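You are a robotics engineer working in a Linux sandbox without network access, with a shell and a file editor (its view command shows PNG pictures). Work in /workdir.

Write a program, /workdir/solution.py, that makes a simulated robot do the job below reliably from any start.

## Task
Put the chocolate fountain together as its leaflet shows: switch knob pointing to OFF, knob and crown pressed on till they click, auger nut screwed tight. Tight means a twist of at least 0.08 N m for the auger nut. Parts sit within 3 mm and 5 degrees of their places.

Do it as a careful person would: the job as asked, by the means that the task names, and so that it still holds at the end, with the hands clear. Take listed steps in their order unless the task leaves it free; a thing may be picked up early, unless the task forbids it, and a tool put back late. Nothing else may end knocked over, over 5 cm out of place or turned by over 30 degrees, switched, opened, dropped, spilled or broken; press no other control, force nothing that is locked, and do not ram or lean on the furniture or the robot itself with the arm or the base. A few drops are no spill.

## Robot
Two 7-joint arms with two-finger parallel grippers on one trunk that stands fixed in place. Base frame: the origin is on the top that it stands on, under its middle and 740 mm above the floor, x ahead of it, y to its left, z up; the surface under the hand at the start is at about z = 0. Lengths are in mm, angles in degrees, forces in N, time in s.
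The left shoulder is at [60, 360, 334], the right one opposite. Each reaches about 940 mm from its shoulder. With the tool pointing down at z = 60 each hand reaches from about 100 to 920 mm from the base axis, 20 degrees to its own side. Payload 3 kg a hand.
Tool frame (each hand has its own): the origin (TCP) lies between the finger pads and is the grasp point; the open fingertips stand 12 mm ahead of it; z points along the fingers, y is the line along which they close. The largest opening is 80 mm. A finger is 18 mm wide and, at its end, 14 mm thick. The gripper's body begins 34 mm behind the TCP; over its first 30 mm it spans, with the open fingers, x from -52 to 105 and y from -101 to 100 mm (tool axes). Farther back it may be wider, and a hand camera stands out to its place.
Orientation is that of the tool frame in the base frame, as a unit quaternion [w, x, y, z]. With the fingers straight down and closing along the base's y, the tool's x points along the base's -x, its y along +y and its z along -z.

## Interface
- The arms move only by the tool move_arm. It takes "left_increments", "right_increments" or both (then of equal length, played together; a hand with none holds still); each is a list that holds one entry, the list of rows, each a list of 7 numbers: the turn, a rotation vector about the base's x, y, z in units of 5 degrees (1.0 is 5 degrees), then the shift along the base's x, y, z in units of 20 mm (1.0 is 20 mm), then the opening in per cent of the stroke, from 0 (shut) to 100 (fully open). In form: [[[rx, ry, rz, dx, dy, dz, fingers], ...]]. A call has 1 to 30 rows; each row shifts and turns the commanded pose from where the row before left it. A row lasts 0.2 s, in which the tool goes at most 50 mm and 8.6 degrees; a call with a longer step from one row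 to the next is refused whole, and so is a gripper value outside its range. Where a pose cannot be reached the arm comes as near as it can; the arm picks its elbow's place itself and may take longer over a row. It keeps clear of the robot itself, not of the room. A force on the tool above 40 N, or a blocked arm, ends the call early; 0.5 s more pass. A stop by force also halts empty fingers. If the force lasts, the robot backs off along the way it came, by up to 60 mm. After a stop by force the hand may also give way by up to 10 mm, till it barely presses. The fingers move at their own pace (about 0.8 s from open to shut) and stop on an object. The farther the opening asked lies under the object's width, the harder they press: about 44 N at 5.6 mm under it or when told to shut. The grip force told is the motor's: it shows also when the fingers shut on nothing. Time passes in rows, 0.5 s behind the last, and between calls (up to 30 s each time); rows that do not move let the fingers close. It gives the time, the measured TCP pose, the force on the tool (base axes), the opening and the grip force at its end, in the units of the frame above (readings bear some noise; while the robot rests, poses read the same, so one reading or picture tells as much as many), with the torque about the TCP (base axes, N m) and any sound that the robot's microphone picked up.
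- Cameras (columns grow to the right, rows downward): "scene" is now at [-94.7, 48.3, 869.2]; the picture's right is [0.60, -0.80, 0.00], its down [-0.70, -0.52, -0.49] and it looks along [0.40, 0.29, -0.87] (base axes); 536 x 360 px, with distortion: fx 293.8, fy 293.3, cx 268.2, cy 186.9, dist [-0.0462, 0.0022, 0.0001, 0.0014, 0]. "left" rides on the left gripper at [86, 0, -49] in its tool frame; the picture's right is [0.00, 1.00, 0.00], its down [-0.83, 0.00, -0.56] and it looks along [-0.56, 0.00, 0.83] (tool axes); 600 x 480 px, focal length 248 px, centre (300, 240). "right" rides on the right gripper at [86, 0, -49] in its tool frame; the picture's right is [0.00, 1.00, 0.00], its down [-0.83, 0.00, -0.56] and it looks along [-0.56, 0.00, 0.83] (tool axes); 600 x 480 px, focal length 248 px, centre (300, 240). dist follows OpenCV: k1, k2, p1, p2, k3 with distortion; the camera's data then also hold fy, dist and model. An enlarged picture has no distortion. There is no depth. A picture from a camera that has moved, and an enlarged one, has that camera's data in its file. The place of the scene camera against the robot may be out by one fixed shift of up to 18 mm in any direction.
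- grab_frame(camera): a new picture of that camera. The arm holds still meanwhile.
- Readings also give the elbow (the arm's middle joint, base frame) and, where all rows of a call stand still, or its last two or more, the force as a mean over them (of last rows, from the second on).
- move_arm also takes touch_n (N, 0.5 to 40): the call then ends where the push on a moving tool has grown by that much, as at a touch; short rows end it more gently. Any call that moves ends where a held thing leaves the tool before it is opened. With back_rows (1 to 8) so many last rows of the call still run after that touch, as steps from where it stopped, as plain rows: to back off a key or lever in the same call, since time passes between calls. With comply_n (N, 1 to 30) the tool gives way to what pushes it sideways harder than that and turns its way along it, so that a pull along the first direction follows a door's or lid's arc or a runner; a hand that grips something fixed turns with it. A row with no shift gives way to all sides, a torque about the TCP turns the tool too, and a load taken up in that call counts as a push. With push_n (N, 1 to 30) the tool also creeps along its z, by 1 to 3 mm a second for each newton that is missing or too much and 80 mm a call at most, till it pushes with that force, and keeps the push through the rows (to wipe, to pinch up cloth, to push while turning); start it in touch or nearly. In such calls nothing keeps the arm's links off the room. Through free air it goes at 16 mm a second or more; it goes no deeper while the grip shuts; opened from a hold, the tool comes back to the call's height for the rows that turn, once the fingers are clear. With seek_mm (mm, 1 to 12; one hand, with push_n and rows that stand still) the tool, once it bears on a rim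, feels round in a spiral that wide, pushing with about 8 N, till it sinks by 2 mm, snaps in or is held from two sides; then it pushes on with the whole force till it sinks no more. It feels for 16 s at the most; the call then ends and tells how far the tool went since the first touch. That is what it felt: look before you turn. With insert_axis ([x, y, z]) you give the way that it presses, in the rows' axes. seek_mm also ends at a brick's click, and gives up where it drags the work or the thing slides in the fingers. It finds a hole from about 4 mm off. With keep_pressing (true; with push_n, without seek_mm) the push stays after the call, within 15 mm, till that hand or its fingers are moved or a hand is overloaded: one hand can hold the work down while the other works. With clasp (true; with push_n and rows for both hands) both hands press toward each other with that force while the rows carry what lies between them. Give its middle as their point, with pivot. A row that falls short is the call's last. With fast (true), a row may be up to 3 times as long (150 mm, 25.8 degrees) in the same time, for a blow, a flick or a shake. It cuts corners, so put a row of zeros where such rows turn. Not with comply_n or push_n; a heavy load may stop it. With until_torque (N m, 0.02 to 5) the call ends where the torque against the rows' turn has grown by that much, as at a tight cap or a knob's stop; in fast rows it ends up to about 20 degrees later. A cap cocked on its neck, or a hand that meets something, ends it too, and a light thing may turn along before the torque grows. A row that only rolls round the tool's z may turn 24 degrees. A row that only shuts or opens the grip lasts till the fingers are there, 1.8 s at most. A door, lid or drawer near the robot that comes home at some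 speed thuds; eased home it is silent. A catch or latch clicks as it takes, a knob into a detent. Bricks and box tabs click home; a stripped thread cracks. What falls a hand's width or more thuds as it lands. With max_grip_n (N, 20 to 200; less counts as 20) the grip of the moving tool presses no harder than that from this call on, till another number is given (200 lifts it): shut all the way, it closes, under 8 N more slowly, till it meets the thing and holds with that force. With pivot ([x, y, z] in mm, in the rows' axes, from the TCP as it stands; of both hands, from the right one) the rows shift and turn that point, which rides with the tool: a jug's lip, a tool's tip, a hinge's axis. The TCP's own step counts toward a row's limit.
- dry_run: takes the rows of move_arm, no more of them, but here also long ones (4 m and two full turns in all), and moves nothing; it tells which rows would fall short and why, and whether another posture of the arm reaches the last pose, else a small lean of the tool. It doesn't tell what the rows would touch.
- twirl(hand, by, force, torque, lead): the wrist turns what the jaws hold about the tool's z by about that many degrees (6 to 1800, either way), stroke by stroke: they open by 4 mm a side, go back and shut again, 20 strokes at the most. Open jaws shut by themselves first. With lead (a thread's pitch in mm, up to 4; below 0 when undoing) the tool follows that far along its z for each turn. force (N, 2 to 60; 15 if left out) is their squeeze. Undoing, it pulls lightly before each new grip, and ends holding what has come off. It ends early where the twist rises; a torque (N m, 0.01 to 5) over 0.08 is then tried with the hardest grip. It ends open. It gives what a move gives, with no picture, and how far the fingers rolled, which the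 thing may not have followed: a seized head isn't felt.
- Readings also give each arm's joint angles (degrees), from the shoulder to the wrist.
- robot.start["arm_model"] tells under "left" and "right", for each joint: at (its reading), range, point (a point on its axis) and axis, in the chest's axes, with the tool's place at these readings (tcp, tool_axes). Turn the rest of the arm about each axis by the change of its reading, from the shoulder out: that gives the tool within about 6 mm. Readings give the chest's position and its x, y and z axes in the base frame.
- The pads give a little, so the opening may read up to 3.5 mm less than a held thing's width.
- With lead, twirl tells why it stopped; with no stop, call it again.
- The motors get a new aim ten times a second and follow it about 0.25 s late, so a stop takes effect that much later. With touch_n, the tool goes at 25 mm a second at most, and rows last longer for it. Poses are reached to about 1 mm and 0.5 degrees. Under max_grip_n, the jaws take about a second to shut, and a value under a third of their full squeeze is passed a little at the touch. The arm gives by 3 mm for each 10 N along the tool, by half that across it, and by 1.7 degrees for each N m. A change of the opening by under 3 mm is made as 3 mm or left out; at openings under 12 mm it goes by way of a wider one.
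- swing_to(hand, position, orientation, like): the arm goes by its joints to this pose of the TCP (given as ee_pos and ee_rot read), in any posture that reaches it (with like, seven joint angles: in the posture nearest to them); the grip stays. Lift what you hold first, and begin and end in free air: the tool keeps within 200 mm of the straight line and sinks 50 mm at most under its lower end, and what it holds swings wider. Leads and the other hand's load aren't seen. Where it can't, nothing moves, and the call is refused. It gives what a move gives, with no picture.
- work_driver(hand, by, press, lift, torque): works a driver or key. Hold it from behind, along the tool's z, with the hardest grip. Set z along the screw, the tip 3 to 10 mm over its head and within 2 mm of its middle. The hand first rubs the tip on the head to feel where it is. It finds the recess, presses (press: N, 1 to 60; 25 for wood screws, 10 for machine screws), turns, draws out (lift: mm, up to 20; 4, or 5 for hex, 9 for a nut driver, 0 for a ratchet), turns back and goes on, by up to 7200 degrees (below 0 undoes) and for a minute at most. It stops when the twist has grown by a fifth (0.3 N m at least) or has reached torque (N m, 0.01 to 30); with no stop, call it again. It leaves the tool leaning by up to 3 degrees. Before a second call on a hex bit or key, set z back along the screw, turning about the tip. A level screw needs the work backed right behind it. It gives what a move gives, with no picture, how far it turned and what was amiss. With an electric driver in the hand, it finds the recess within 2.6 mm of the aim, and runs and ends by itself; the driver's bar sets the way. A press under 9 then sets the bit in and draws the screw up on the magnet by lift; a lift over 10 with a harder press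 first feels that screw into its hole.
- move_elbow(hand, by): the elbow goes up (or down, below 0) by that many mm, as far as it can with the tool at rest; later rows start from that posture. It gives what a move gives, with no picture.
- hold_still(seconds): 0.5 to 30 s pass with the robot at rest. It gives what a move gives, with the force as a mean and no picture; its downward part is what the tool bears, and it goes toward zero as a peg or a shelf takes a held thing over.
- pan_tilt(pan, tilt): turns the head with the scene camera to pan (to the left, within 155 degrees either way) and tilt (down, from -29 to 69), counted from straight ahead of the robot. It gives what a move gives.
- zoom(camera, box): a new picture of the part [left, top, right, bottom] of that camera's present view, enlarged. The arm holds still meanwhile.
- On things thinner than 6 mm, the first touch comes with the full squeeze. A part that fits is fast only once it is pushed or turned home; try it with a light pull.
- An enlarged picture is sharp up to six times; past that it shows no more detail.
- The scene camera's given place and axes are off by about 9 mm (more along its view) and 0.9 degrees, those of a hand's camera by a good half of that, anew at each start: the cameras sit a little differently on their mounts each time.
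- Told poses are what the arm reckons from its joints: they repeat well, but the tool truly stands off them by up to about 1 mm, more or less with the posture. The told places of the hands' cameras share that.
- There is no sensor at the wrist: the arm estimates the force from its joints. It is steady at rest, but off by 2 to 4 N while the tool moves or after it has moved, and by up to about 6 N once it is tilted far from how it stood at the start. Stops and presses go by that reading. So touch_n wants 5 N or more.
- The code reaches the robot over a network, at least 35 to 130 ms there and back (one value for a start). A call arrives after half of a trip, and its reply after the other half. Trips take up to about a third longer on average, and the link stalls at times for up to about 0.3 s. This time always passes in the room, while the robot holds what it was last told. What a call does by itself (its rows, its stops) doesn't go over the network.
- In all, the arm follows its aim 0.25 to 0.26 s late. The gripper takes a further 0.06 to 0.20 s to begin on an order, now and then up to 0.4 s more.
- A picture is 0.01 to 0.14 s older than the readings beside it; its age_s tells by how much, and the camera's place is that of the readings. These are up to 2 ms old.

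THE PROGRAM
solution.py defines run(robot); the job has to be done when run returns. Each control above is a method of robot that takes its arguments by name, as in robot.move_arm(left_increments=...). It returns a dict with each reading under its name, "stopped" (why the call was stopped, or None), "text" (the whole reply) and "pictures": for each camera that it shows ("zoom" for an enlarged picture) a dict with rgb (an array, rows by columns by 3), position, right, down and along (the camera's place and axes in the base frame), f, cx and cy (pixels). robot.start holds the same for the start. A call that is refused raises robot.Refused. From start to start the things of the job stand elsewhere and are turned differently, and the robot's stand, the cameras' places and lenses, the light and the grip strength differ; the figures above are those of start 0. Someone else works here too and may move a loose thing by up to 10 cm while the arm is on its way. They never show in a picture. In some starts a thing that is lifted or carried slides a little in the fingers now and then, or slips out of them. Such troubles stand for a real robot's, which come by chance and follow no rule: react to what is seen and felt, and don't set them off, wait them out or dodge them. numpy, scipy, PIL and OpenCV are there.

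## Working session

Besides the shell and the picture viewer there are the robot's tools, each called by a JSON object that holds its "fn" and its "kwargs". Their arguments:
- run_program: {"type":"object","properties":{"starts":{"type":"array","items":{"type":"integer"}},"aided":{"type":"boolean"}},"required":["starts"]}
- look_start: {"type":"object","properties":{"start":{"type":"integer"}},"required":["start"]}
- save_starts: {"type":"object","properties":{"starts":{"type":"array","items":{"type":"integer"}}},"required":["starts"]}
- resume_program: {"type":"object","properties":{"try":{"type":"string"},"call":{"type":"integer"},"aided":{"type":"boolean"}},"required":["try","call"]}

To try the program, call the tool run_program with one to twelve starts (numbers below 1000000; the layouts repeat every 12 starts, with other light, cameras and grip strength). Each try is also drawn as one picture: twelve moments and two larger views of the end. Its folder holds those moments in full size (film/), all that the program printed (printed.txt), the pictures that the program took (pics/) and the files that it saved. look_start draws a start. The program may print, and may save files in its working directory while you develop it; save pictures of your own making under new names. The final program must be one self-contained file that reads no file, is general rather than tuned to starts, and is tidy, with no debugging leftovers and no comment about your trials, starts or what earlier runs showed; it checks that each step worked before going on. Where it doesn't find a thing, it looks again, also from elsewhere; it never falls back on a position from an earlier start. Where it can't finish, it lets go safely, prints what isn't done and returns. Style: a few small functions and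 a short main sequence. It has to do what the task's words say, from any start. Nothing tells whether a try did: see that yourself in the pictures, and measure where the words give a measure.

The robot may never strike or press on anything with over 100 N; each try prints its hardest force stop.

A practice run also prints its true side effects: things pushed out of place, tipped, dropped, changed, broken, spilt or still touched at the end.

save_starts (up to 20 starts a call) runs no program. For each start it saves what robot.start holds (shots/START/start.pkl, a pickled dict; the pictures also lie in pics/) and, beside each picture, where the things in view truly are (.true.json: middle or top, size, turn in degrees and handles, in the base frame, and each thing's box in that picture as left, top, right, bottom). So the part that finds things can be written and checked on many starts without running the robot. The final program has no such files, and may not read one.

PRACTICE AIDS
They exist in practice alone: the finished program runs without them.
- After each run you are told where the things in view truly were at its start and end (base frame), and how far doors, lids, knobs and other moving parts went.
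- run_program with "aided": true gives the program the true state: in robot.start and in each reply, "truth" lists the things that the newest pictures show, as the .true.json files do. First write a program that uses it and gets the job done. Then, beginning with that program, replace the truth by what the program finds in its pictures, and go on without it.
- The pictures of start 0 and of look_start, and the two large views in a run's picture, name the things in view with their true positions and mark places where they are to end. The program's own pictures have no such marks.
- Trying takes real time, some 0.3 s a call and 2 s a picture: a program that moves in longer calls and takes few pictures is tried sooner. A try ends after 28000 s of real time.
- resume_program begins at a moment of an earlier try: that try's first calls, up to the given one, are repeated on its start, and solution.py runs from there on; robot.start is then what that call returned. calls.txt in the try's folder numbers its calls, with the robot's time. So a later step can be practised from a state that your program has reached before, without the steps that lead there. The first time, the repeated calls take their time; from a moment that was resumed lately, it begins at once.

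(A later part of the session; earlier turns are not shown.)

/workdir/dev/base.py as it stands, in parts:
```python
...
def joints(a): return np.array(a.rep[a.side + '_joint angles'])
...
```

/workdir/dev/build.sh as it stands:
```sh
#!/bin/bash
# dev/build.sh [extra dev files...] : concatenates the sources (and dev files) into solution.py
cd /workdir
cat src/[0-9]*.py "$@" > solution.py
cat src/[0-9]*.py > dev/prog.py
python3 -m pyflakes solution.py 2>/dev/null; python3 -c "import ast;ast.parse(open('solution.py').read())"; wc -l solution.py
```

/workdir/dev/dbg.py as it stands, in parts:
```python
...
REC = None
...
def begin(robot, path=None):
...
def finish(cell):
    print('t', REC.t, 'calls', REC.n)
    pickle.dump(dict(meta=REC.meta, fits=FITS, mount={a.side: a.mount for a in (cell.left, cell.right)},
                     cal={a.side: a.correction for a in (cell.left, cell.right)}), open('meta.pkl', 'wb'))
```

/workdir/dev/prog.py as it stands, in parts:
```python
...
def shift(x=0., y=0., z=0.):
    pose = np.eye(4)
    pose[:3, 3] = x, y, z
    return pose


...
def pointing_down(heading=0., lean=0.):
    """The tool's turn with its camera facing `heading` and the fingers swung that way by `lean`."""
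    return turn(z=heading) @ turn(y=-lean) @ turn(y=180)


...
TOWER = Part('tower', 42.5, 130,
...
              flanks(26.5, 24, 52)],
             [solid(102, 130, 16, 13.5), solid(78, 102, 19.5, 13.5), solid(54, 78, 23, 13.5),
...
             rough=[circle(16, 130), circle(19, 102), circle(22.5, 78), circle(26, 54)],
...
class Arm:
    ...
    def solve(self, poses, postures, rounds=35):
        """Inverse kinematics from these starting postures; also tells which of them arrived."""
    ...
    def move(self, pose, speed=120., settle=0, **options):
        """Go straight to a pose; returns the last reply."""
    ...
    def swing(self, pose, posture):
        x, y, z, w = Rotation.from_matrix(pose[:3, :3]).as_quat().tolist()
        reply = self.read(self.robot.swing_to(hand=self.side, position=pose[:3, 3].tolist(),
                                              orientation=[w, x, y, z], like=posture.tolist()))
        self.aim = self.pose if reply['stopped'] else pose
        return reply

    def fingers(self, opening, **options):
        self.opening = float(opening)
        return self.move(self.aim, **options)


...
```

```bash
cd /workdir && cat > dev/x5.py <<'E'


def run(robot):
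    cell = begin(robot, '/workdir/runs/019_start0/ck_knob_held.pkl')
    arm = cell.left
    REC.quiet = True

    def series(tag, poses, labels):
        out = []
        for pose, label in zip(poses, labels):
            q, ok = arm.solve(pose[None], arm.joints[None])
            t0 = time.time()
            try:
                arm.swing(pose, q[0])
                out.append(f'{label}')
            except REC.Refused:
                out.append(f'{label} REFUSED')
                break
        print(tag, ' '.join(out), arm.joints.round())
        arm.move(shift(z=max(0, 330 - arm.aim[2, 3])) @ arm.aim)

    def tests():
        zs = [200, 170, 160, 150, 140, 130, 120, 110, 100, 80, 60, 45, 35, 25][:14 - 3 * (arm.gap < 30)]
        series('upright', [shift(60, 740, z) @ pointing_down(180) for z in zs], zs)
        zs = [200, 140, 120, 110, 100, 90, 80, 70, 60, 50, 40]
        series('lean55', [shift(40, 740, z) @ pointing_down(270, -55) for z in zs], zs)
        T = cell.where[TOWER]
        zs = [330, 300, 290, 280, 270, 260, 250, 240, 220, 200, 180, 165, 155]
        series('tower', [shift(*T[:2, 3], z) @ pointing_down(180) for z in zs], zs)
        ds = [200, 150, 120, 100, 90, 80, 70, 60, 50, 40, 30, 20, 0]
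        arm.move(shift(T[0, 3] - 200, T[1, 3], 330) @ pointing_down(180))
        series('side', [shift(T[0, 3] - d, T[1, 3], 180) @ pointing_down(180) for d in ds], ds)
    try:
        arm.move(shift(z=200) @ arm.aim)
        tests()
        arm.move(shift(60, 740, 300) @ pointing_down(180))
        arm.move(shift(60, 740, 18) @ pointing_down(180), 80)
        arm.fingers(50)
        arm.move(shift(60, 740, 200) @ pointing_down(180))
        cell.where[TOWER] = cell.where[TOWER]
        tests()
    except Exception:
        traceback.print_exc()
    finish(cell)
E
dev/build.sh dev/dbg.py dev/x5.py
```

```text
1047 solution.py
```

{"fn": "resume_program", "kwargs": {"try": "019_start0", "call": 76}}

```text
start 0: the program ran to its end; ended at 230 s after 97 calls; force stops 0; side effects: none; picture: runs/023_start0/film.png
truly, at the start (base frame, mm): fountain base middle [334.0, 467.0, 40.0], turned -92.0 degrees; steel basin middle [385.0, 690.0, 22.0], turned -65.0 degrees; auger middle [199.0, 650.0, 79.0], turned -86.0 degrees; tower middle [236.0, 808.0, 65.0], turned -31.0 degrees; large tier middle [400.0, 310.0, 13.0], turned -90.0 degrees; medium tier middle [217.0, 311.0, 13.0], turned -100.0 degrees; small tier middle [310.0, 195.0, 12.0], turned -90.0 degrees; switch knob middle [110.0, 253.0, 9.0], turned -20.0 degrees; crown middle [402.0, 175.0, 9.0], turned -70.0 degrees; auger nut middle [175.0, 554.0, 12.0], turned -99.0 degrees; pump leaflet middle [589.0, 140.0, 133.0], turned -90.0 degrees; thumb nut middle [309.0, -76.0, 123.0], turned -90.0 degrees; thumb nut middle [265.0, 1.0, 123.0], turned -90.0 degrees; clamp ring middle [265.0, -39.0, 116.0], turned -90.0 degrees; pump housing middle [265.0, -67.0, 97.0], turned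 -90.0 degrees; thumb nut middle [221.0, -76.0, 123.0], turned -90.0 degrees
truly, at the end (base frame, mm): fountain base middle [334.0, 467.0, 40.0], turned -92.0 degrees; steel basin middle [385.0, 690.0, 22.0], turned -65.0 degrees; auger middle [199.0, 650.0, 79.0], turned -86.0 degrees; tower middle [236.0, 808.0, 65.0], turned -31.0 degrees; large tier middle [400.0, 310.0, 13.0], turned -90.0 degrees; medium tier middle [217.0, 311.0, 13.0], turned -100.0 degrees; small tier middle [310.0, 195.0, 12.0], turned -90.0 degrees; switch knob middle [61.0, 740.0, 9.0], turned -48.0 degrees; crown middle [402.0, 175.0, 9.0], turned -70.0 degrees; auger nut middle [175.0, 554.0, 12.0], turned -99.0 degrees; thumb nut middle [309.0, -76.0, 123.0], turned -90.0 degrees; drying stand middle [199.0, 650.0, 12.0], turned -106.0 degrees; thumb nut middle [221.0, -76.0, 123.0], turned -90.0 degrees; clamp ring middle [265.0, -39.0, 116.0], turned -90.0 degrees; pump housing middle [265.0, -67.0, 97.0], turned -90.0 degrees; lock cap middle [265.0, -50.0, 94.0], turned -90.0 degrees
upright 200 170 160 150 140 130 120 110 100 80 60 [-108.   11.   15.  158.  -14.   11.  100.]
lean55 200 140 120 REFUSED [-158.  -61.  101.  170.  164.   47.   79.]
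tower 330 300 290 280 270 260 250 240 220 200 180 165 155 [-99.   6.  30. 142.  -5.  32. 115.]
side 200 150 120 100 90 80 70 60 50 40 30 20 0 [-90.   2.  22. 142.  -1.  36. 112.]
upright 200 170 160 150 140 130 120 110 100 80 60 45 35 25 [-92.  18.   1. 157.  -4.   5.  93.]
lean55 200 140 REFUSED [ 32.  56. -98. 171. 149.  40.  80.]
tower 330 300 290 280 270 260 250 240 220 200 180 165 155 [ 12.  28. -78. 140.  43.  42.  81.]
side 200 150 120 100 90 80 70 60 50 40 30 20 0 [ 17.  24. -84. 140.  35.  44.  86.]
t 230.3 calls 166
```

```bash
cd /workdir; ls; wc -l src/*.py dev/*.py; cat src/1_geometry.py src/2_parts.py
```

```text
dev
pics
runs
shots
solution.py
src
start0
v
    72 src/1_geometry.py
   126 src/2_parts.py
   242 src/3_arm.py
   183 src/4_vision.py
   259 src/5_job.py
   115 dev/base.py
   121 dev/dbg.py
    60 dev/dims.py
     9 dev/e1.py
     9 dev/e2.py
    32 dev/e3.py
    24 dev/e4.py
    38 dev/e5.py
    28 dev/e6.py
    13 dev/g1.py
    24 dev/g2.py
    98 dev/geo.py
    51 dev/kin.py
    51 dev/mock.py
    16 dev/mont.py
    55 dev/off.py
   882 dev/prog.py
    13 dev/show.py
     7 dev/t1.py
    17 dev/t10.py
     6 dev/t11.py
    25 dev/t12.py
    11 dev/t13.py
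    11 dev/t14.py
     7 dev/t15.py
    18 dev/t2.py
    14 dev/t3.py
    16 dev/t4.py
    28 dev/t5.py
    11 dev/t6.py
    23 dev/t7.py
    19 dev/t8.py
    16 dev/t9.py
    24 dev/x1.py
    14 dev/x2.py
    25 dev/x3.py
    41 dev/x4.py
    44 dev/x5.py
  2898 total
"""Assemble the chocolate fountain in the order of its leaflet.

Every part is found with the hand cameras by fitting its outline to pictures, gripped from above,
measured again in the hand, fed onto its seat with a force limit, and checked there by eye.
The left arm builds; a part that it cannot grip upright is first set down where it can.
Lengths are in mm and angles in degrees; poses are 4 x 4 matrices in the base frame.
"""
from dataclasses import dataclass
from itertools import product

import cv2
import numpy as np
from numpy.linalg import inv, norm
from scipy.optimize import least_squares
from scipy.sparse.csgraph import dijkstra
from scipy.spatial.transform import Rotation


class Stuck(Exception):
    """A step did not work out."""


class OutOfReach(Stuck):
    """The arm cannot get there in any of the ways offered."""


# ---------------------------------------------------------------- poses

def shift(x=0., y=0., z=0.):
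    pose = np.eye(4)
    pose[:3, 3] = x, y, z
    return pose


def turn(x=0., y=0., z=0.):
    pose = np.eye(4)
    pose[:3, :3] = Rotation.from_rotvec([x, y, z], degrees=True).as_matrix()
    return pose


def nudges(steps):
    """Poses for rows of (shift x, y, z, turn x, y, z)."""
    steps = np.asarray(steps, float)
    poses = np.zeros(steps.shape[:-1] + (4, 4)) + np.eye(4)
    poses[..., :3, :3] = Rotation.from_rotvec(steps[..., 3:], degrees=True).as_matrix()
    poses[..., :3, 3] = steps[..., :3]
    return poses


def apply(poses, points):
    return points @ np.swapaxes(poses[..., :3, :3], -1, -2) + poses[..., None, :3, 3]


def difference(start, end):
    """The shift and the rotation vector, in base axes, that lead from one pose to another."""
    spin = Rotation.from_matrix(end[..., :3, :3] @ np.swapaxes(start[..., :3, :3], -1, -2))
    return end[..., :3, 3] - start[..., :3, 3], spin.as_rotvec(degrees=True)


def yaw_of(pose):
    return np.degrees(np.arctan2(pose[1, 0], pose[0, 0]))


def tilt_of(pose):
    return np.degrees(np.arccos(np.clip(pose[2, 2], -1, 1)))


def pointing_down(heading=0., lean=0.):
    """The tool's turn with its camera facing `heading` and the fingers swung that way by `lean`."""
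    return turn(z=heading) @ turn(y=-lean) @ turn(y=180)


# ---------------------------------------------------------------- the parts
# A part's frame has its origin in the middle of its underside, with z up.

def polar(radius, angle):
    return radius * np.cos(np.radians(angle)), radius * np.sin(np.radians(angle))


def curve(points):
    """An edge along these points. An edge is a function of the eye's place: points and tangents."""
    points = np.array(points, float)
    tangents = np.diff(points, axis=0)
    return lambda eye: ((points[1:] + points[:-1]) / 2, tangents / norm(tangents, axis=1, keepdims=True))


def line(start, end, count=8):
    return curve(np.linspace(start, end, count + 1))


def circle(radius, z, at=(0, 0)):
    count = int(12 + 1.5 * radius)
    x, y = polar(radius / np.cos(np.pi / count), np.linspace(0, 360, count + 1))
    return curve(np.c_[x + at[0], y + at[1], np.full_like(x, z)])


def skyline(radius, z):
    """The far half of a circle: the outline of a rounded top."""
    def edge(eye):
        points, tangents = circle(radius, z)(eye)
        far = points[:, :2] @ eye[:2] < 0
        return points[far], tangents[far]
    return edge


def flanks(radius, low, high, at=(0, 0)):
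    """The two outlines of an upright cylinder."""
    def edge(eye):
        away = eye[:2] - at
        half = np.arccos(min(1., radius / norm(away)))
        angles = np.degrees(np.arctan2(away[1], away[0]) + np.array([-half, half]))
        heights = np.linspace(low, high, int(3 + (high - low) / 2.5))
        points = np.array([[*np.add(at, polar(radius, a)), z] for a in angles for z in heights])
        return points, np.tile([0., 0., 1.], (len(points), 1))
    return edge


def solid(low, high, outer, inner=0., at=(0, 0)):
    """An upright tube; a pair of radii (at the foot, at the top) makes it conical."""
    return [*at, low, high, *np.broadcast_to(outer, 2), *np.broadcast_to(inner, 2)]


@dataclass(eq=False)
class Part:
    name: str
    radius: float
    height: float
    edges: list             # what is fitted to pictures
    solids: list            # what hides edges and is in the hand's way
    skin: tuple = ()        # radius and height of a ring on it, and its tint there against the table's
    rough: list = ()        # further edges that show from afar
    marks: list = ()        # edges that tell how it is turned
    period: float = 0       # it fits again after this turn; 0 if it fits at any turn
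    grip_z: float = 0       # height of the TCP when it is gripped
    width: float = 0        # its width there
    onto: 'Part' = None     # what it is fed onto
    seat: tuple = ()        # its place in the base's frame
    travel: float = 0       # how far above its seat it is still free


def tier(name, bore, skirt, height, seat_z):
    collar = bore + 3.3
    return Part(name, skirt, height,
                [circle(bore, height), circle(skirt, 0), flanks(collar, height - 8, height - 1.5)],
                [solid(height - 12, height, collar, bore), solid(0, height - 10, (skirt, collar), (skirt - 3, bore))],
                (0.77 * skirt, 7, -0.45, 0.39, 0.26), grip_z=height + 3.5, width=2 * collar,
                onto=TOWER, seat=(0, 0, seat_z), travel=201 - seat_z)


PINS = [polar(36, angle) for angle in (60, 180, 300)]
FLIGHT = [(*polar(12.1, 30 * k), 16.6 + 1.45 * k) for k in range(61)]

BASE = Part('base', 75, 80,
            [circle(50, 52), flanks(15.9, 54, 63), circle(15.9, 52)],
            [solid(0, 52, (75, 64)), solid(52, 66, 16), solid(66, 80, 3), solid(0, 26, 44, at=(88, 0))],
            (58, 50, -0.07, 0.88, 0.42),
            marks=[line((75, side * 44, 26), (115, side * 41, 26)) for side in (-1, 1)]
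            + [line((130, -25, 26), (130, 25, 26))], period=360, seat=(0, 0, 0))
SHAFT = Part('switch shaft', 3, 11, [circle(2.25, 11), flanks(3, 3, 9.5)], [solid(0, 11, (3, 2.2))], seat=(102, 0, 26))
KNOB = Part('switch knob', 14, 17,
            [skyline(13.15, 16.2), circle(13.7, 0), flanks(13.85, 1, 10)], [solid(0, 16, (13.7, 13))],
            (10, 17, -0.5, 0.08, -0.02),
            marks=[line((-2.1, side * 4.1, 17.5), (12.3, 0, 17.5), 16) for side in (-1, 1)]
            + [line((-2.1, -4, 17.5), (-2.1, 4, 17.5))], period=360,
            grip_z=17, width=28, onto=SHAFT, seat=(102, 0, 27), travel=11)
BASIN = Part('basin', 80, 44,
             [circle(16.45, 12), circle(47.1, 3), flanks(20, 4, 10)],
             [solid(0, 12, 20, 16.4), solid(0, 3, 47, 16.4), solid(2, 34, (48, 80), (46, 77.5)),
              solid(34, 44, 80, 77.5)] + [solid(3, 14, (3, 2), at=pin) for pin in PINS],
             rough=[circle(78, 44)],
             marks=[edge for pin in PINS for edge in (circle(2.05, 14, pin), flanks(3, 4, 12, pin))], period=120,
             grip_z=16.5, width=40, onto=BASE, seat=(0, 0, 52), travel=29)
STAND = Part('drying stand', 28, 24, [circle(27, 12), circle(28, 0)], [solid(0, 12, 28), solid(12, 24, 3)],
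             (22, 12, 0.19, 0.29, 0.42))
AUGER = Part('auger', 12, 134,
             [flanks(5, 107, 124), circle(2, 134), flanks(3, 126, 132), flanks(9.5, 1, 13), circle(9.5, 0)],
             [solid(0, 16, 9.5), solid(18, 100, 10.5), solid(16, 125, 5), solid(125, 134, (3, 2))],
             marks=[line(start, end, 3) for start, end in zip(FLIGHT, FLIGHT[1:])], period=90, grip_z=121, width=10, onto=BASIN, seat=(0, 0, 66), travel=15)
TOWER = Part('tower', 42.5, 130,
             [circle(13.35, 130), flanks(16, 104, 128), flanks(19.5, 80, 100), flanks(23, 56, 76),
              flanks(26.5, 24, 52)],
             [solid(102, 130, 16, 13.5), solid(78, 102, 19.5, 13.5), solid(54, 78, 23, 13.5),
              solid(20, 54, 26.5, 13.5)] + [solid(0, 12, 6.5, 3.4, pin) for pin in PINS],
             rough=[circle(16, 130), circle(19, 102), circle(22.5, 78), circle(26, 54)],
             marks=[edge for pin in PINS for edge in (circle(3.35, 12, pin), circle(6.4, 11.7, pin))], period=120,
             grip_z=118, width=32, onto=BASIN, seat=(0, 0, 55), travel=146)
LARGE = tier('large tier', 23.45, 60, 26, 95)
MEDIUM = tier('medium tier', 19.95, 49, 25, 120)
SMALL = tier('small tier', 16.45, 38, 24, 145)
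CROWN = Part('crown', 20.5, 18,
             [circle(17.45, 18), circle(5.9, 13.5), flanks(20.5, 13, 17), skyline(20.4, 17.8), circle(19.5, 0.3)],
             [solid(0, 17.8, (19.5, 20.3), 17.5), solid(8, 11, 18, 13.5), solid(8, 13.5, 8.7, 5.9)],
             (19, 18, -0.35, 0.25, 0.13), grip_z=17, width=41, onto=TOWER, seat=(0, 0, 177), travel=24)
NUT = Part('auger nut', 12, 23,
           [skyline(11.25, 22.6), flanks(11.85, 14, 21), circle(11.8, 12.5), flanks(8, 1, 8), circle(8, 0)],
           [solid(0, 12, 8), solid(12.5, 22.4, (11.8, 11))],
           (6, 23, 0.67, 0.12, 0.08), grip_z=24, width=24, onto=AUGER, seat=(0, 0, 191), travel=10)
STEPS = [KNOB, BASIN, AUGER, TOWER, LARGE, MEDIUM, SMALL, CROWN, NUT]
```

```bash
cd /workdir; cat src/3_arm.py src/5_job.py
```

```text
# ---------------------------------------------------------------- an arm

HAND = np.array([[0, y, z, r] for y in (-80, -40, 0, 40, 80) for z, r in ((-56, 23), (-85, 29))]
                + [[-34, -14, -66, 22], [-34, 14, -66, 22], [92, -10, -56, 18], [92, 10, -56, 18], [58, 0, -78, 12], [0, 0, -130, 46], [0, 0, -180, 48],
                   [0, 0, -235, 48], [0, -65, -125, 26], [0, 65, -125, 26]], float)
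SHAPES = [[0, 0, 0, 140, 0, 40, 0], [0, 40, 0, 90, 0, 50, 0], [0, -28, 84, 165, 59, 33, 0], [0, -28, -84, 165, -59, 33, 0],
          [0, 14, 30, 155, 140, -15, 0], [0, 14, -30, 155, -140, -15, 0]]      # the kinds of posture an arm can take
PALM = 34.                  # how far the palm lies behind the TCP
PEDESTAL = (97, 102), (135, 87), (300, 64)       # height and radius of what the hand must avoid at an arm's foot
LEAFLETS = 488., 54.        # the leaflets' stands: x of their foot, and their slope
NEIGHBOUR = 45., 150.       # the next job's things lie right of this y and are up to this high


class Arm:
    """One arm: its readings, its kinematics, and its simple moves."""

    def __init__(self, robot, side):
        self.robot, self.side = robot, side
        model, chest = robot.start['arm_model'][side], np.array(robot.start['chest position'])
        self.zero, self.limits = np.array(model['at']), np.array(model['range'])
        self.points, self.axes = np.array(model['point']) + chest, np.array(model['axis'])
        self.tool = shift(*model['tcp'] + chest)
        self.tool[:3, :3] = Rotation.from_matrix(np.transpose(model['tool_axes'])).as_matrix()
        self.read(robot.start)
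        self.aim, self.opening = self.pose, 80.
        self.mount = inv(self.pose) @ camera_pose(robot.start['pictures'][side])
        self.correction = np.eye(4)     # from the camera's told pose to its true one
        self.part, self.held = None, None       # what the hand holds, and its pose in the tool frame

    def read(self, reply):
        w, x, y, z = reply[self.side + '_ee_rot']
        self.pose = shift(*reply[self.side + '_ee_pos'])
        self.pose[:3, :3] = Rotation.from_quat([x, y, z, w]).as_matrix()
        self.joints = np.array(reply[self.side + '_joint angles'])
        self.force = np.array(reply[self.side + '_wrist_force'])
        self.gap = reply[self.side + '_finger_gap']
        return reply

    def links(self, postures):
        """For each posture: the tool's pose, and a point on each joint's axis and its direction."""
        link = np.tile(np.eye(4), (len(postures), 1, 1))
        points, axes = [], []
        for point, axis, angles in zip(self.points, self.axes, (postures - self.zero).T):
            points.append(apply(link, point[None])[:, 0])
            axes.append(link[:, :3, :3] @ axis)
            link = link @ shift(*point) @ nudges(np.outer(angles, [0, 0, 0, *axis])) @ shift(*-point)
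        return link @ self.tool, np.stack(points, 1), np.stack(axes, 1)

    def guess(self, poses, postures):
        """These postures with the first joint turned toward the poses and the last one rolled to them."""
        postures = postures.copy()
        now, wanted = ((pose[:, :2, 3] - self.points[0, :2]) @ [1, 1j] for pose in (self.links(postures)[0], poses))
        postures[:, 0] += np.angle(wanted / now, deg=True) * self.axes[0, 2]
        postures[:, 6] += yaw_of((inv(self.links(postures)[0]) @ poses).transpose(1, 2, 0)) * np.sign(self.axes[6] @ self.tool[:3, 2])
        middle = self.limits.mean(1)
        return (postures - middle + 180) % 360 + middle - 180

    def solve(self, poses, postures, rounds=35):
        """Inverse kinematics from these starting postures; also tells which of them arrived."""
        low, high = self.limits[:, 0] + 3, self.limits[:, 1] - 3
        for _ in range(rounds):
            tools, points, axes = self.links(postures)
            offset, spin = difference(tools, poses)
            error = np.c_[offset / 200, np.radians(spin)]
            slopes = np.concatenate([np.cross(axes, tools[:, None, :3, 3] - points) / 200, axes], 2)
            for _ in range(2):
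                stiffness = slopes.transpose(0, 2, 1) @ slopes + 1e-3 * np.eye(6)
                step = np.degrees(slopes @ np.linalg.solve(stiffness, error[..., None]))[..., 0]
                slopes[np.where(step < 0, postures <= low, postures >= high)] = 0
            step *= 25 / np.maximum(25, np.abs(step).max(1, keepdims=True))
            postures = np.clip(postures + step, low, high)
        return postures, norm(error, axis=1) < 2e-3

    def balls(self, postures):
        """The arm as balls (x, y, z, radius): its fixed end, and its wrist, hand, fingers and load."""
        tools, points, axes = self.links(postures)
        shoulder, elbow, wrist = points[:, 0], points[:, 3], points[:, 5]
        forearm = axes[:, 4] * np.sign(np.sum(axes[:, 4] * (elbow - wrist), 1, keepdims=True))
        upper = [(shoulder, 60), (shoulder - [0, 0, 70], 60)]
        upper += [(shoulder + side * 72 * axes[:, 1], 60) for side in (-1, 1)]
        upper += [(shoulder + share * (elbow - shoulder), 66) for share in (0.35, 0.7)]
        upper += [(elbow + side * 50 * axes[:, 3], 60) for side in (-1, 1)]
        lower = [(wrist + along * forearm, 58) for along in (0, 90, 180, 270)]
        lower += [(wrist + side * 60 * axes[:, 5], 48) for side in (-1, 1)]
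        carried = [[0, side * (self.opening / 2 + 10), z, 11] for side in (-1, 1) for z in (1, -20)]
        if self.part:
            size = min(self.part.radius, self.part.height / 2)
            rim = [(*polar(self.part.radius - size, a), z) for a in range(0, 360, 45)
                   for z in np.linspace(size, self.part.height - size, 3)]
            carried += [[*point, size] for point in apply(self.held, np.unique(np.round(rim), axis=0))]
        hand = np.r_[HAND, carried]

        def stack(balls):
            return np.stack([np.c_[centre, np.full(len(centre), radius)] for centre, radius in balls], 1)
        on_tool = np.dstack([apply(tools, hand[:, :3]), np.tile(hand[:, 3], (len(tools), 1))])
        return stack(upper), np.concatenate([stack(lower), on_tool], 1)

    def rows(self, start, end, speed):
        offset, spin = difference(start, end)
        count = int(max(1, np.ceil(norm(offset) / (0.2 * speed)), np.ceil(norm(spin) / min(8, speed / 8))))
        return [[*(spin / count / 5).tolist(), *(offset / count / 20).tolist(), self.opening / 0.8]] * count

    def send(self, rows, **options):
        return self.read(self.robot.move_arm(**{self.side + '_increments': [rows]}, **options))

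    def move(self, pose, speed=120., settle=0, **options):
        """Go straight to a pose; returns the last reply."""
        rows = self.rows(self.aim, pose, speed) + self.rows(pose, pose, speed) * settle
        for first in range(0, len(rows), 30):
            reply = self.send(rows[first:first + 30], **options)
            if reply['stopped']:
                self.aim = self.pose
                return reply
        self.aim = pose
        return reply

    def can_move(self, poses):
        rows = [row for start, end in zip([self.aim, *poses], poses) for row in self.rows(start, end, 200)]
        return not rows or 'short' not in self.robot.dry_run(**{self.side + '_increments': [rows]})['text']

    def swing(self, pose, posture):
        x, y, z, w = Rotation.from_matrix(pose[:3, :3]).as_quat().tolist()
        reply = self.read(self.robot.swing_to(hand=self.side, position=pose[:3, 3].tolist(),
                                              orientation=[w, x, y, z], like=posture.tolist()))
        self.aim = self.pose if reply['stopped'] else pose
        return reply

    def fingers(self, opening, **options):
        self.opening = float(opening)
        return self.move(self.aim, **options)


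# ---------------------------------------------------------------- planning

def ball_gaps(these, those):
    """For each posture, the least distance between two sets of balls."""
    distances = norm(these[:, :, None, :3] - those[:, None, :, :3], axis=3)
    return (distances - these[:, :, None, 3] - those[:, None, :, 3]).min((1, 2))


def clearance(cell, arm, postures, ignore=()):
    """For each posture, how far the arm and its load stay from everything else, and how high above the table."""
    upper, lower = arm.balls(postures)
    x, y, z, radius = np.moveaxis(lower, 2, 0)
    foot, slope = LEAFLETS[0], np.radians(LEAFLETS[1])
    gaps = [np.maximum((foot - x) * np.sin(slope) + z * np.cos(slope), z - 280),
            np.maximum(y - NEIGHBOUR[0], z - NEIGHBOUR[1]), np.where(np.arange(z.shape[1]) < len(HAND) + 6, z - 4, np.inf)]
    posts = [(0, 0, 900, 60)] + [(*arm.points[0, :2], *step) for step in PEDESTAL]
    posts += [(*apply(pose, np.array([[at_x, at_y, top]]))[0], max(radii[:2]))
              for part, pose in cell.where.items() if part not in ignore for at_x, at_y, _, top, *radii in part.solids]
    gaps += [np.hypot(np.maximum(np.hypot(x - px, y - py) - size, 0), np.maximum(z - top, 0))
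             for px, py, top, size in posts]
    other = cell.left if arm is cell.right else cell.right
    gap = np.min([(np.array(gaps) - radius).min((0, 2)), ball_gaps(lower[:, 4:], upper[:, :4]),
                  ball_gaps(np.concatenate([upper, lower], 1), np.concatenate(other.balls(other.joints[None]), 1))], 0)
    return gap, (z - radius).min(1)


def plan(cell, arm, options, ignore=(), bias=0.):
    """Rank options, each a chain of tool poses that the arm is to pass in one posture.

    Returns (cost, index of the option, postures along its chain) for those that are possible, best first.
    """
    options = np.array(options)
    which = np.repeat(np.arange(len(options)), len(SHAPES) + 1)
    seeds = arm.guess(options[which, 0], np.tile([*SHAPES, arm.joints], (len(options), 1)))
    chain, cost = seeds[:, None], np.broadcast_to(bias, len(options))[which].astype(float)
    for step in range(options.shape[1]):
        postures, arrived = arm.solve(options[which, step], chain[:, -1], 20 if step else 35)
        gap = clearance(cell, arm, postures, ignore)[0]
        slack = np.minimum(postures - arm.limits[:, 0], arm.limits[:, 1] - postures).min(1)
        cost += (3 * np.maximum(0, 30 - gap) + 6 * np.maximum(0, 8 - slack)) / options.shape[1]
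        good = arrived & (gap > 2) & np.isfinite(cost) & (arm.links(postures)[1][:, 3, 2] > 330)
        if step:
            good &= np.abs(postures - chain[:, -1]).max(1) < 70
        chain, cost, which = np.concatenate([chain, postures[:, None]], 1)[good], cost[good], which[good]
        if not good.any():
            return []
    cost += 0.15 * np.abs(chain[:, -1] - arm.joints).max(1) + np.abs(chain[:, 1, [2, 4]]) @ [0.5, 0.2]
    return [(cost[i], which[i], chain[i, 1:]) for i in np.argsort(cost)]


def route(cell, arm, goal, direct):
    """Postures by which the arm gets to `goal`, keeping clear and high: a lazy roadmap search."""
    def risks(postures):
        gap, lowest = clearance(cell, arm, postures)
        possible = (gap > least) & (lowest > 5) & (arm.links(postures)[0][:, 2, 2] < -0.45)
        return np.where(possible, 0.1 + np.maximum(0, 1 - gap / 45) + 0.4 * np.maximum(0, 1 - lowest / 150), np.inf)

    ends = np.array([arm.joints, goal])
    least = min(8, clearance(cell, arm, ends)[0].min() - 1.5)
    between = ends[0] + cell.rng.uniform(0, 1, (90, 1)).round(1) * (ends[1] - ends[0])
    tools = arm.links(between)[0]
    tools[:, :3, 3] += cell.rng.uniform([-90, -90, 0], [120, 90, 250], (90, 3)) * cell.rng.uniform(0.2, 1.2, (90, 1))
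    nodes = np.r_[ends, arm.solve(tools, between, 6)[0]]
    places, risk = arm.links(nodes)[0][:, :3, 3], risks(nodes)
    turning = np.abs(nodes[:, None] - nodes).max(2) + 40
    costs = turning + (norm(places[:, None] - places, axis=2) + 1) * (risk[:, None] + risk) / 2
    costs[0, 1], known = turning[0, 1] if direct else np.inf, set()
    while len(known) < 600:
        lengths, before = dijkstra(costs, indices=0, return_predecessors=True)
        if np.isinf(lengths[1]):
            break
        path = [1]
        while path[0]:
            path.insert(0, before[path[0]])
        fresh = set(zip(path, path[1:])) - known
        if not fresh:
            return nodes[path[1:]]
        for a, b in fresh:
            postures = np.linspace(nodes[a], nodes[b], 20)
            length = norm(np.diff(arm.links(postures)[0][:, :3, 3], axis=0), axis=1).sum() + 1
            costs[a, b] = turning[a, b] + length * risks(postures).mean()
        known |= fresh
    return []


def travel(cell, arm, pose, posture):
    """Take the arm to a pose, in this posture, by a clear way; tells whether it got there."""
    for direct in (True, False, False):
        way = route(cell, arm, posture, direct)
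        try:
            for via, stop in zip(way, [*arm.links(way)[0][:-1], pose] if len(way) else []):
                if arm.swing(stop, via)['stopped']:
                    raise Stuck(f'the {arm.side} arm was stopped on its way')
        except cell.robot.Refused:
            continue
        if len(way):
            arm.move(pose, settle=1)
            return True
    return False


def reach(cell, arm, options, ignore=(), bias=0.):
    """Go to the last pose of the best of these chains (see plan); returns which chain it is."""
    tried = []
    for _, index, postures in plan(cell, arm, options, ignore, bias):
        if len(tried) < 6 and all(np.abs(postures[-1] - other).max() > 15 for other in tried):
            tried.append(postures[-1])
            if travel(cell, arm, options[index][-1], postures[-1]) and arm.can_move(options[index][-2::-1]):
                return index
    raise OutOfReach(f'the {arm.side} arm cannot reach the place')


# ---------------------------------------------------------------- finding the parts

PARKING = {'left': shift(-120, 800, 400) @ pointing_down(112), 'right': shift(400, -260, 400) @ pointing_down(0)}
LOOKOUTS = [shift(325, y, 325) @ pointing_down(0, -20) for y in (270, 480, 720)]
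SPOTS = np.array(list(product(np.arange(-20, 490, 4.), np.arange(50, 1000, 4.), [0.])))


class Cell:
    """The robot, where the parts are known to be, and which of them are mounted."""

    def __init__(self, robot):
        self.robot, self.rng = robot, np.random.default_rng(0)
        self.left, self.right = Arm(robot, 'left'), Arm(robot, 'right')
        self.where, self.mounted, self.views = {}, [BASE, SHAFT], []

    def room(self):
        """For each of the SPOTS, how far it is from the known parts."""
        return np.min([np.full(len(SPOTS), np.inf)]
                      + [norm(SPOTS[:, :2] - apply(pose, np.array([[x, y, 0]]))[:, :2], axis=1) - outer
                         for part, pose in self.where.items() for x, y, _, _, outer, *_ in part.solids], 0)

    def seat(self, part):
        return self.where[part.onto] @ shift(*np.subtract(part.seat, part.onto.seat))

    def scene(self, arm):
        """Everything that may hide an edge from this arm's camera."""
        return {**self.where, arm.part: arm.pose @ arm.held} if arm.part else self.where


def park(cell, arm):
    reach(cell, arm, [[PARKING[arm.side]]])


def locate(cell, part, z=0.):
    """Find a part in the survey pictures; None if they do not show it."""
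    spots = SPOTS[cell.room() > 0.6 * part.radius] + [0, 0, z]
    scores = scan(cell.views, part, spots)
    merit = [0.3, 0.7] @ np.sort(scores, 0)[-2:]
    best = merit.argmax()
    if merit[best] < 0.25:
        return None
    return fit(cell.views[scores[:, best].argmax()], part, shift(*spots[best]), [4, 4, 0, 0, 0, 180],
               [2, 2, 0, 0, 0], cell.where)[0]


def survey(cell, wanted):
    """Look over the table, from other places too if the fountain or the wanted part does not show."""
    arm, known = cell.left, cell.where
    for spread in (0, 1, 1):
        cell.views, cell.where = [], known
        for pose in sorted(LOOKOUTS, key=lambda pose: pose[1, 3] * np.sign(480 - arm.pose[1, 3])):
            aside = shift(*spread * cell.rng.uniform([0, -70, 0], [60, 70, 70]))
            reach(cell, arm, [[aside @ pose @ turn(z=spread * cell.rng.uniform(-25, 25))]])
            cell.views.append(look(arm))
        cell.where = {}
        if BASIN not in cell.mounted:
            base = locate(cell, BASE)
            found = {} if base is None else {part: base @ shift(*part.seat) for part in cell.mounted}
        else:
            basin = locate(cell, BASIN, BASIN.seat[2])
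            found = {} if basin is None else {part: shift(*(basin - known[BASIN])[:2, 3]) @ known[part]
                                              for part in cell.mounted}
        cell.where = found
        for part in (BASIN, LARGE, MEDIUM, SMALL, TOWER, STAND, CROWN, NUT, KNOB):
            if part not in cell.mounted and (pose := locate(cell, part)) is not None:
                cell.where[part] = pose
        if AUGER not in cell.mounted and STAND in cell.where:
            cell.where[AUGER] = cell.where[STAND] @ shift(z=12)
        if BASE in cell.where and wanted in cell.where:
            return
    cell.where = known
    raise Stuck(f'the {wanted.name if BASE in found else "base"} is not to be seen')


def examine(cell, arm, part, ranges, leeway=(2, 2, 1, 0, 0)):
    """Measure a part's pose in an enlarged picture."""
    view = look(arm, part, cell.where[part], max(ranges[:3]) + 2)
    pose, share = fit(view, part, cell.where[part], ranges, leeway, cell.scene(arm))
    if share < 0.6:
        raise Stuck(f'the {part.name} is not where it was expected')
    cell.where[part] = pose
    return view


def calibrate(cell, arm, part):
    """Find how the camera truly sits on the hand: seen from all sides, the part must come out at one place."""
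    above, sightings = cell.where[part] @ shift(z=part.height), []
    for height, headings in ((30, (-90, 90)), (150, (90, -90))):
        for heading in headings:
            tool = shift(*above[:3, 3]) @ shift(z=height) @ pointing_down(heading)
            reach(cell, arm, [[tool @ turn(z=angle)] for angle in (0, -30, 30)], bias=[0, 50, 50])
            view = examine(cell, arm, part, [25, 25, 20, 0, 0, 0], (9, 9, 9, 0, 0))
            sightings.append((view.told, (inv(view.camera) @ cell.where[part])[:, 3]))

    def scatter(values):
        places = [(told @ nudges(values[:6]) @ local)[:3] - [*values[6:], 0] for told, local in sightings]
        return np.r_[np.ravel(places), values[:3] / 60, values[3:6] / 3]

    result = least_squares(scatter, [0] * 6 + [*above[:2, 3]])
    if np.abs(result.fun).max() > 2:
        raise Stuck(f'the {part.name} moved while the {arm.side} camera was being calibrated')
    arm.correction = nudges(result.x[:6])
    cell.where[part][:3, 3] = *result.x[6:], 0


# ---------------------------------------------------------------- handling

def grips(part, lean):
    """The tool poses, in the part's frame, by which it may be gripped with this lean."""
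    return [shift(z=part.grip_z) @ pointing_down(heading, lean) @ shift(z=-abs(lean) / 11)
            for heading in range(0, 360, 60 if part is BASIN else 15 if lean else 30)]


def lift(part):
    """The shift that takes the fingertips from a grip to well above the part."""
    return shift(z=part.height - part.grip_z + 37)


def approach(part, tool):
    """The tool at a grip, above it, and drawn back from there the more it leans."""
    return [tool, lift(part) @ tool, lift(part) @ tool @ shift(z=tilt_of(tool) - 180)]


def lowest(cell, part, held):
    """The tool's pose with the part on its seat, or as near to it as the auger's tip lets the palm come."""
    tool = cell.seat(part) @ inv(held)
    if AUGER in cell.mounted:
        tool[2, 3] = max(tool[2, 3], cell.where[AUGER][2, 3] + AUGER.height + 2 - PALM)
    return tool


def feeds(cell, part, held):
    """For each way that the part fits: the tool on the seat, above it, and drawn aside to see it."""
    chains = []
    for angle in np.arange(0, 360, part.period or 30):
        above = shift(z=part.travel + 12) @ cell.seat(part) @ turn(z=angle) @ inv(held)
        chains.append([shift(z=4) @ lowest(cell, part, held @ turn(z=-angle)), above, above @ shift(-part.radius - 12)])
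    return chains


def beneath(cell, part):
    return [other for other in cell.mounted if other.seat[:2] == part.seat[:2]]


def hover(cell, arm, part, to_mount):
    """Bring the open hand over a part, leaning as little as will do; returns the grip that it is set for."""
    leans = (0, -25, -42, -55) if not to_mount else (0, -18, -32) if part is AUGER else (0,)
    for lean in leans:
        holds, costs = grips(part, lean), 0.
        if to_mount:
            chains = [chain for grip in holds for chain in feeds(cell, part, inv(grip))]
            costs = np.full(len(holds), np.inf)
            for cost, index, _ in plan(cell, arm, chains, [part, *beneath(cell, part)])[::-1]:
                costs[index * len(holds) // len(chains)] = cost
        try:
            return holds[reach(cell, arm, [approach(part, cell.where[part] @ grip) for grip in holds], [part], costs)]
        except OutOfReach:
            continue
    raise OutOfReach(f'the {part.name} is out of reach')


def pick(cell, arm, part, to_mount):
    """Look closely at a part, grip it and lift it."""
    arm.fingers(min(80, part.width + 12 if part is BASIN else part.width + 24))
    for _ in range(2 if part.period else 1):
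        grip = hover(cell, arm, part, to_mount)
        examine(cell, arm, part, [10, 10, 0, 0, 0, 180])
    tool, above, away = approach(part, cell.where[part] @ grip)
    arm.move(above)
    if arm.move(tool, 25, touch_n=7)['stopped']:
        raise Stuck(f'the fingers met something beside the {part.name}')
    arm.fingers(0)
    if abs(arm.gap - part.width + 1) > 3.5:
        raise Stuck(f'the fingers did not close on the {part.name}')
    arm.part, arm.held = part, inv(grip)
    del cell.where[part]
    arm.move(above, 40)
    arm.move(away, 60, settle=1)
    check_hold(cell, arm)


def check_hold(cell, arm):
    """Measure how the part sits in the fingers."""
    part = arm.part
    if arm.gap < part.width - 4.5:
        arm.part = None
        raise Stuck(f'the {part.name} slipped out of the fingers')
    view = look(arm, part, arm.pose @ arm.held, 8)
    pose, share = fit(view, part, view.tool @ arm.held, [4, 0, 6, 0, 7, 8], [2, 1, 2, 1, 3], {}, inv(arm.held))
    if share < 0.6:
        raise Stuck(f'the {part.name} is not in the fingers as it was gripped')
    arm.held = inv(view.tool) @ pose


def release(cell, arm):
    """Open the fingers and draw them up."""
    part, arm.part = arm.part, None
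    cell.where[part] = arm.pose @ arm.held
    arm.fingers(part.width + 12)
    for pose in approach(part, arm.aim)[1:]:
        arm.move(pose, 50)


def free_spots(cell, part):
    """A few bare places on the table with room for the part and the hand, the handiest first."""
    bare = np.min([view.off_tint(SPOTS, part.radius + 12, 0, 0, 0, 0).max(1) for view in cell.views], 0) < 0.3
    room = np.min([cell.room(), LEAFLETS[0] - 50 - SPOTS[:, 0], SPOTS[:, 1] - NEIGHBOUR[0] - 70], 0) - part.radius
    reach_out = norm(SPOTS[:, :2] - cell.left.points[0, :2], axis=1)
    merit = np.minimum(room, 50) - 0.05 * np.abs(reach_out - 340)
    spots, left = [], bare & (room > 12) & (reach_out > 240)
    while left.any() and len(spots) < 5:
        spots.append(SPOTS[left][merit[left].argmax()])
        left &= norm(SPOTS - spots[-1], axis=1) > 45
    return spots


def set_down(cell, arm):
    """Stand the held part where the hand can take it from above."""
    part = arm.part
    places = [shift(*spot) @ turn(z=angle) for spot in free_spots(cell, part) for angle in range(0, 360, 30)]
    chains = [approach(part, shift(z=3) @ place @ inv(arm.held)) for place in places]
    place = places[reach(cell, arm, chains, bias=np.arange(len(places)) // 12 * 10)]
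    check_hold(cell, arm)
    tool, above, away = approach(part, place @ inv(arm.held))
    arm.move(above, 60)
    arm.move(shift(z=6) @ tool, 40)
    arm.move(shift(z=-2) @ tool, 8, touch_n=6)
    release(cell, arm)
    cell.where[part] = place


def fetch(cell, arm, part):
    """Get a part into the hand; one that cannot be gripped fit for mounting is first moved to a better place."""
    try:
        pick(cell, arm, part, True)
    except OutOfReach:
        pick(cell, arm, part, False)
        set_down(cell, arm)
        pick(cell, arm, part, True)


# ---------------------------------------------------------------- mounting

def feed(cell, arm):
    """Line the held part up with its seat and lower it there; returns how far it stays above it."""
    part = arm.part
    chains = feeds(cell, part, arm.held)
    index = reach(cell, arm, chains, beneath(cell, part))
    examine(cell, arm, part.onto, [6, 6, 0, 0, 0, 15 * (part.onto is BASIN)])
    angle = index * (part.period or 30)
    arm.move(feeds(cell, part, arm.held)[index][1], 60, settle=1)
    check_hold(cell, arm)
    goal = lowest(cell, part, arm.held @ turn(z=-angle))
    above = shift(z=part.travel + 3) @ cell.seat(part) @ turn(z=angle) @ inv(arm.held)
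    arm.move(above, 30, settle=1)
    reply = arm.move(shift(z=-1.5) @ goal, 8, touch_n=10)
    return arm.pose[2, 3] - goal[2, 3], goal, reply
```

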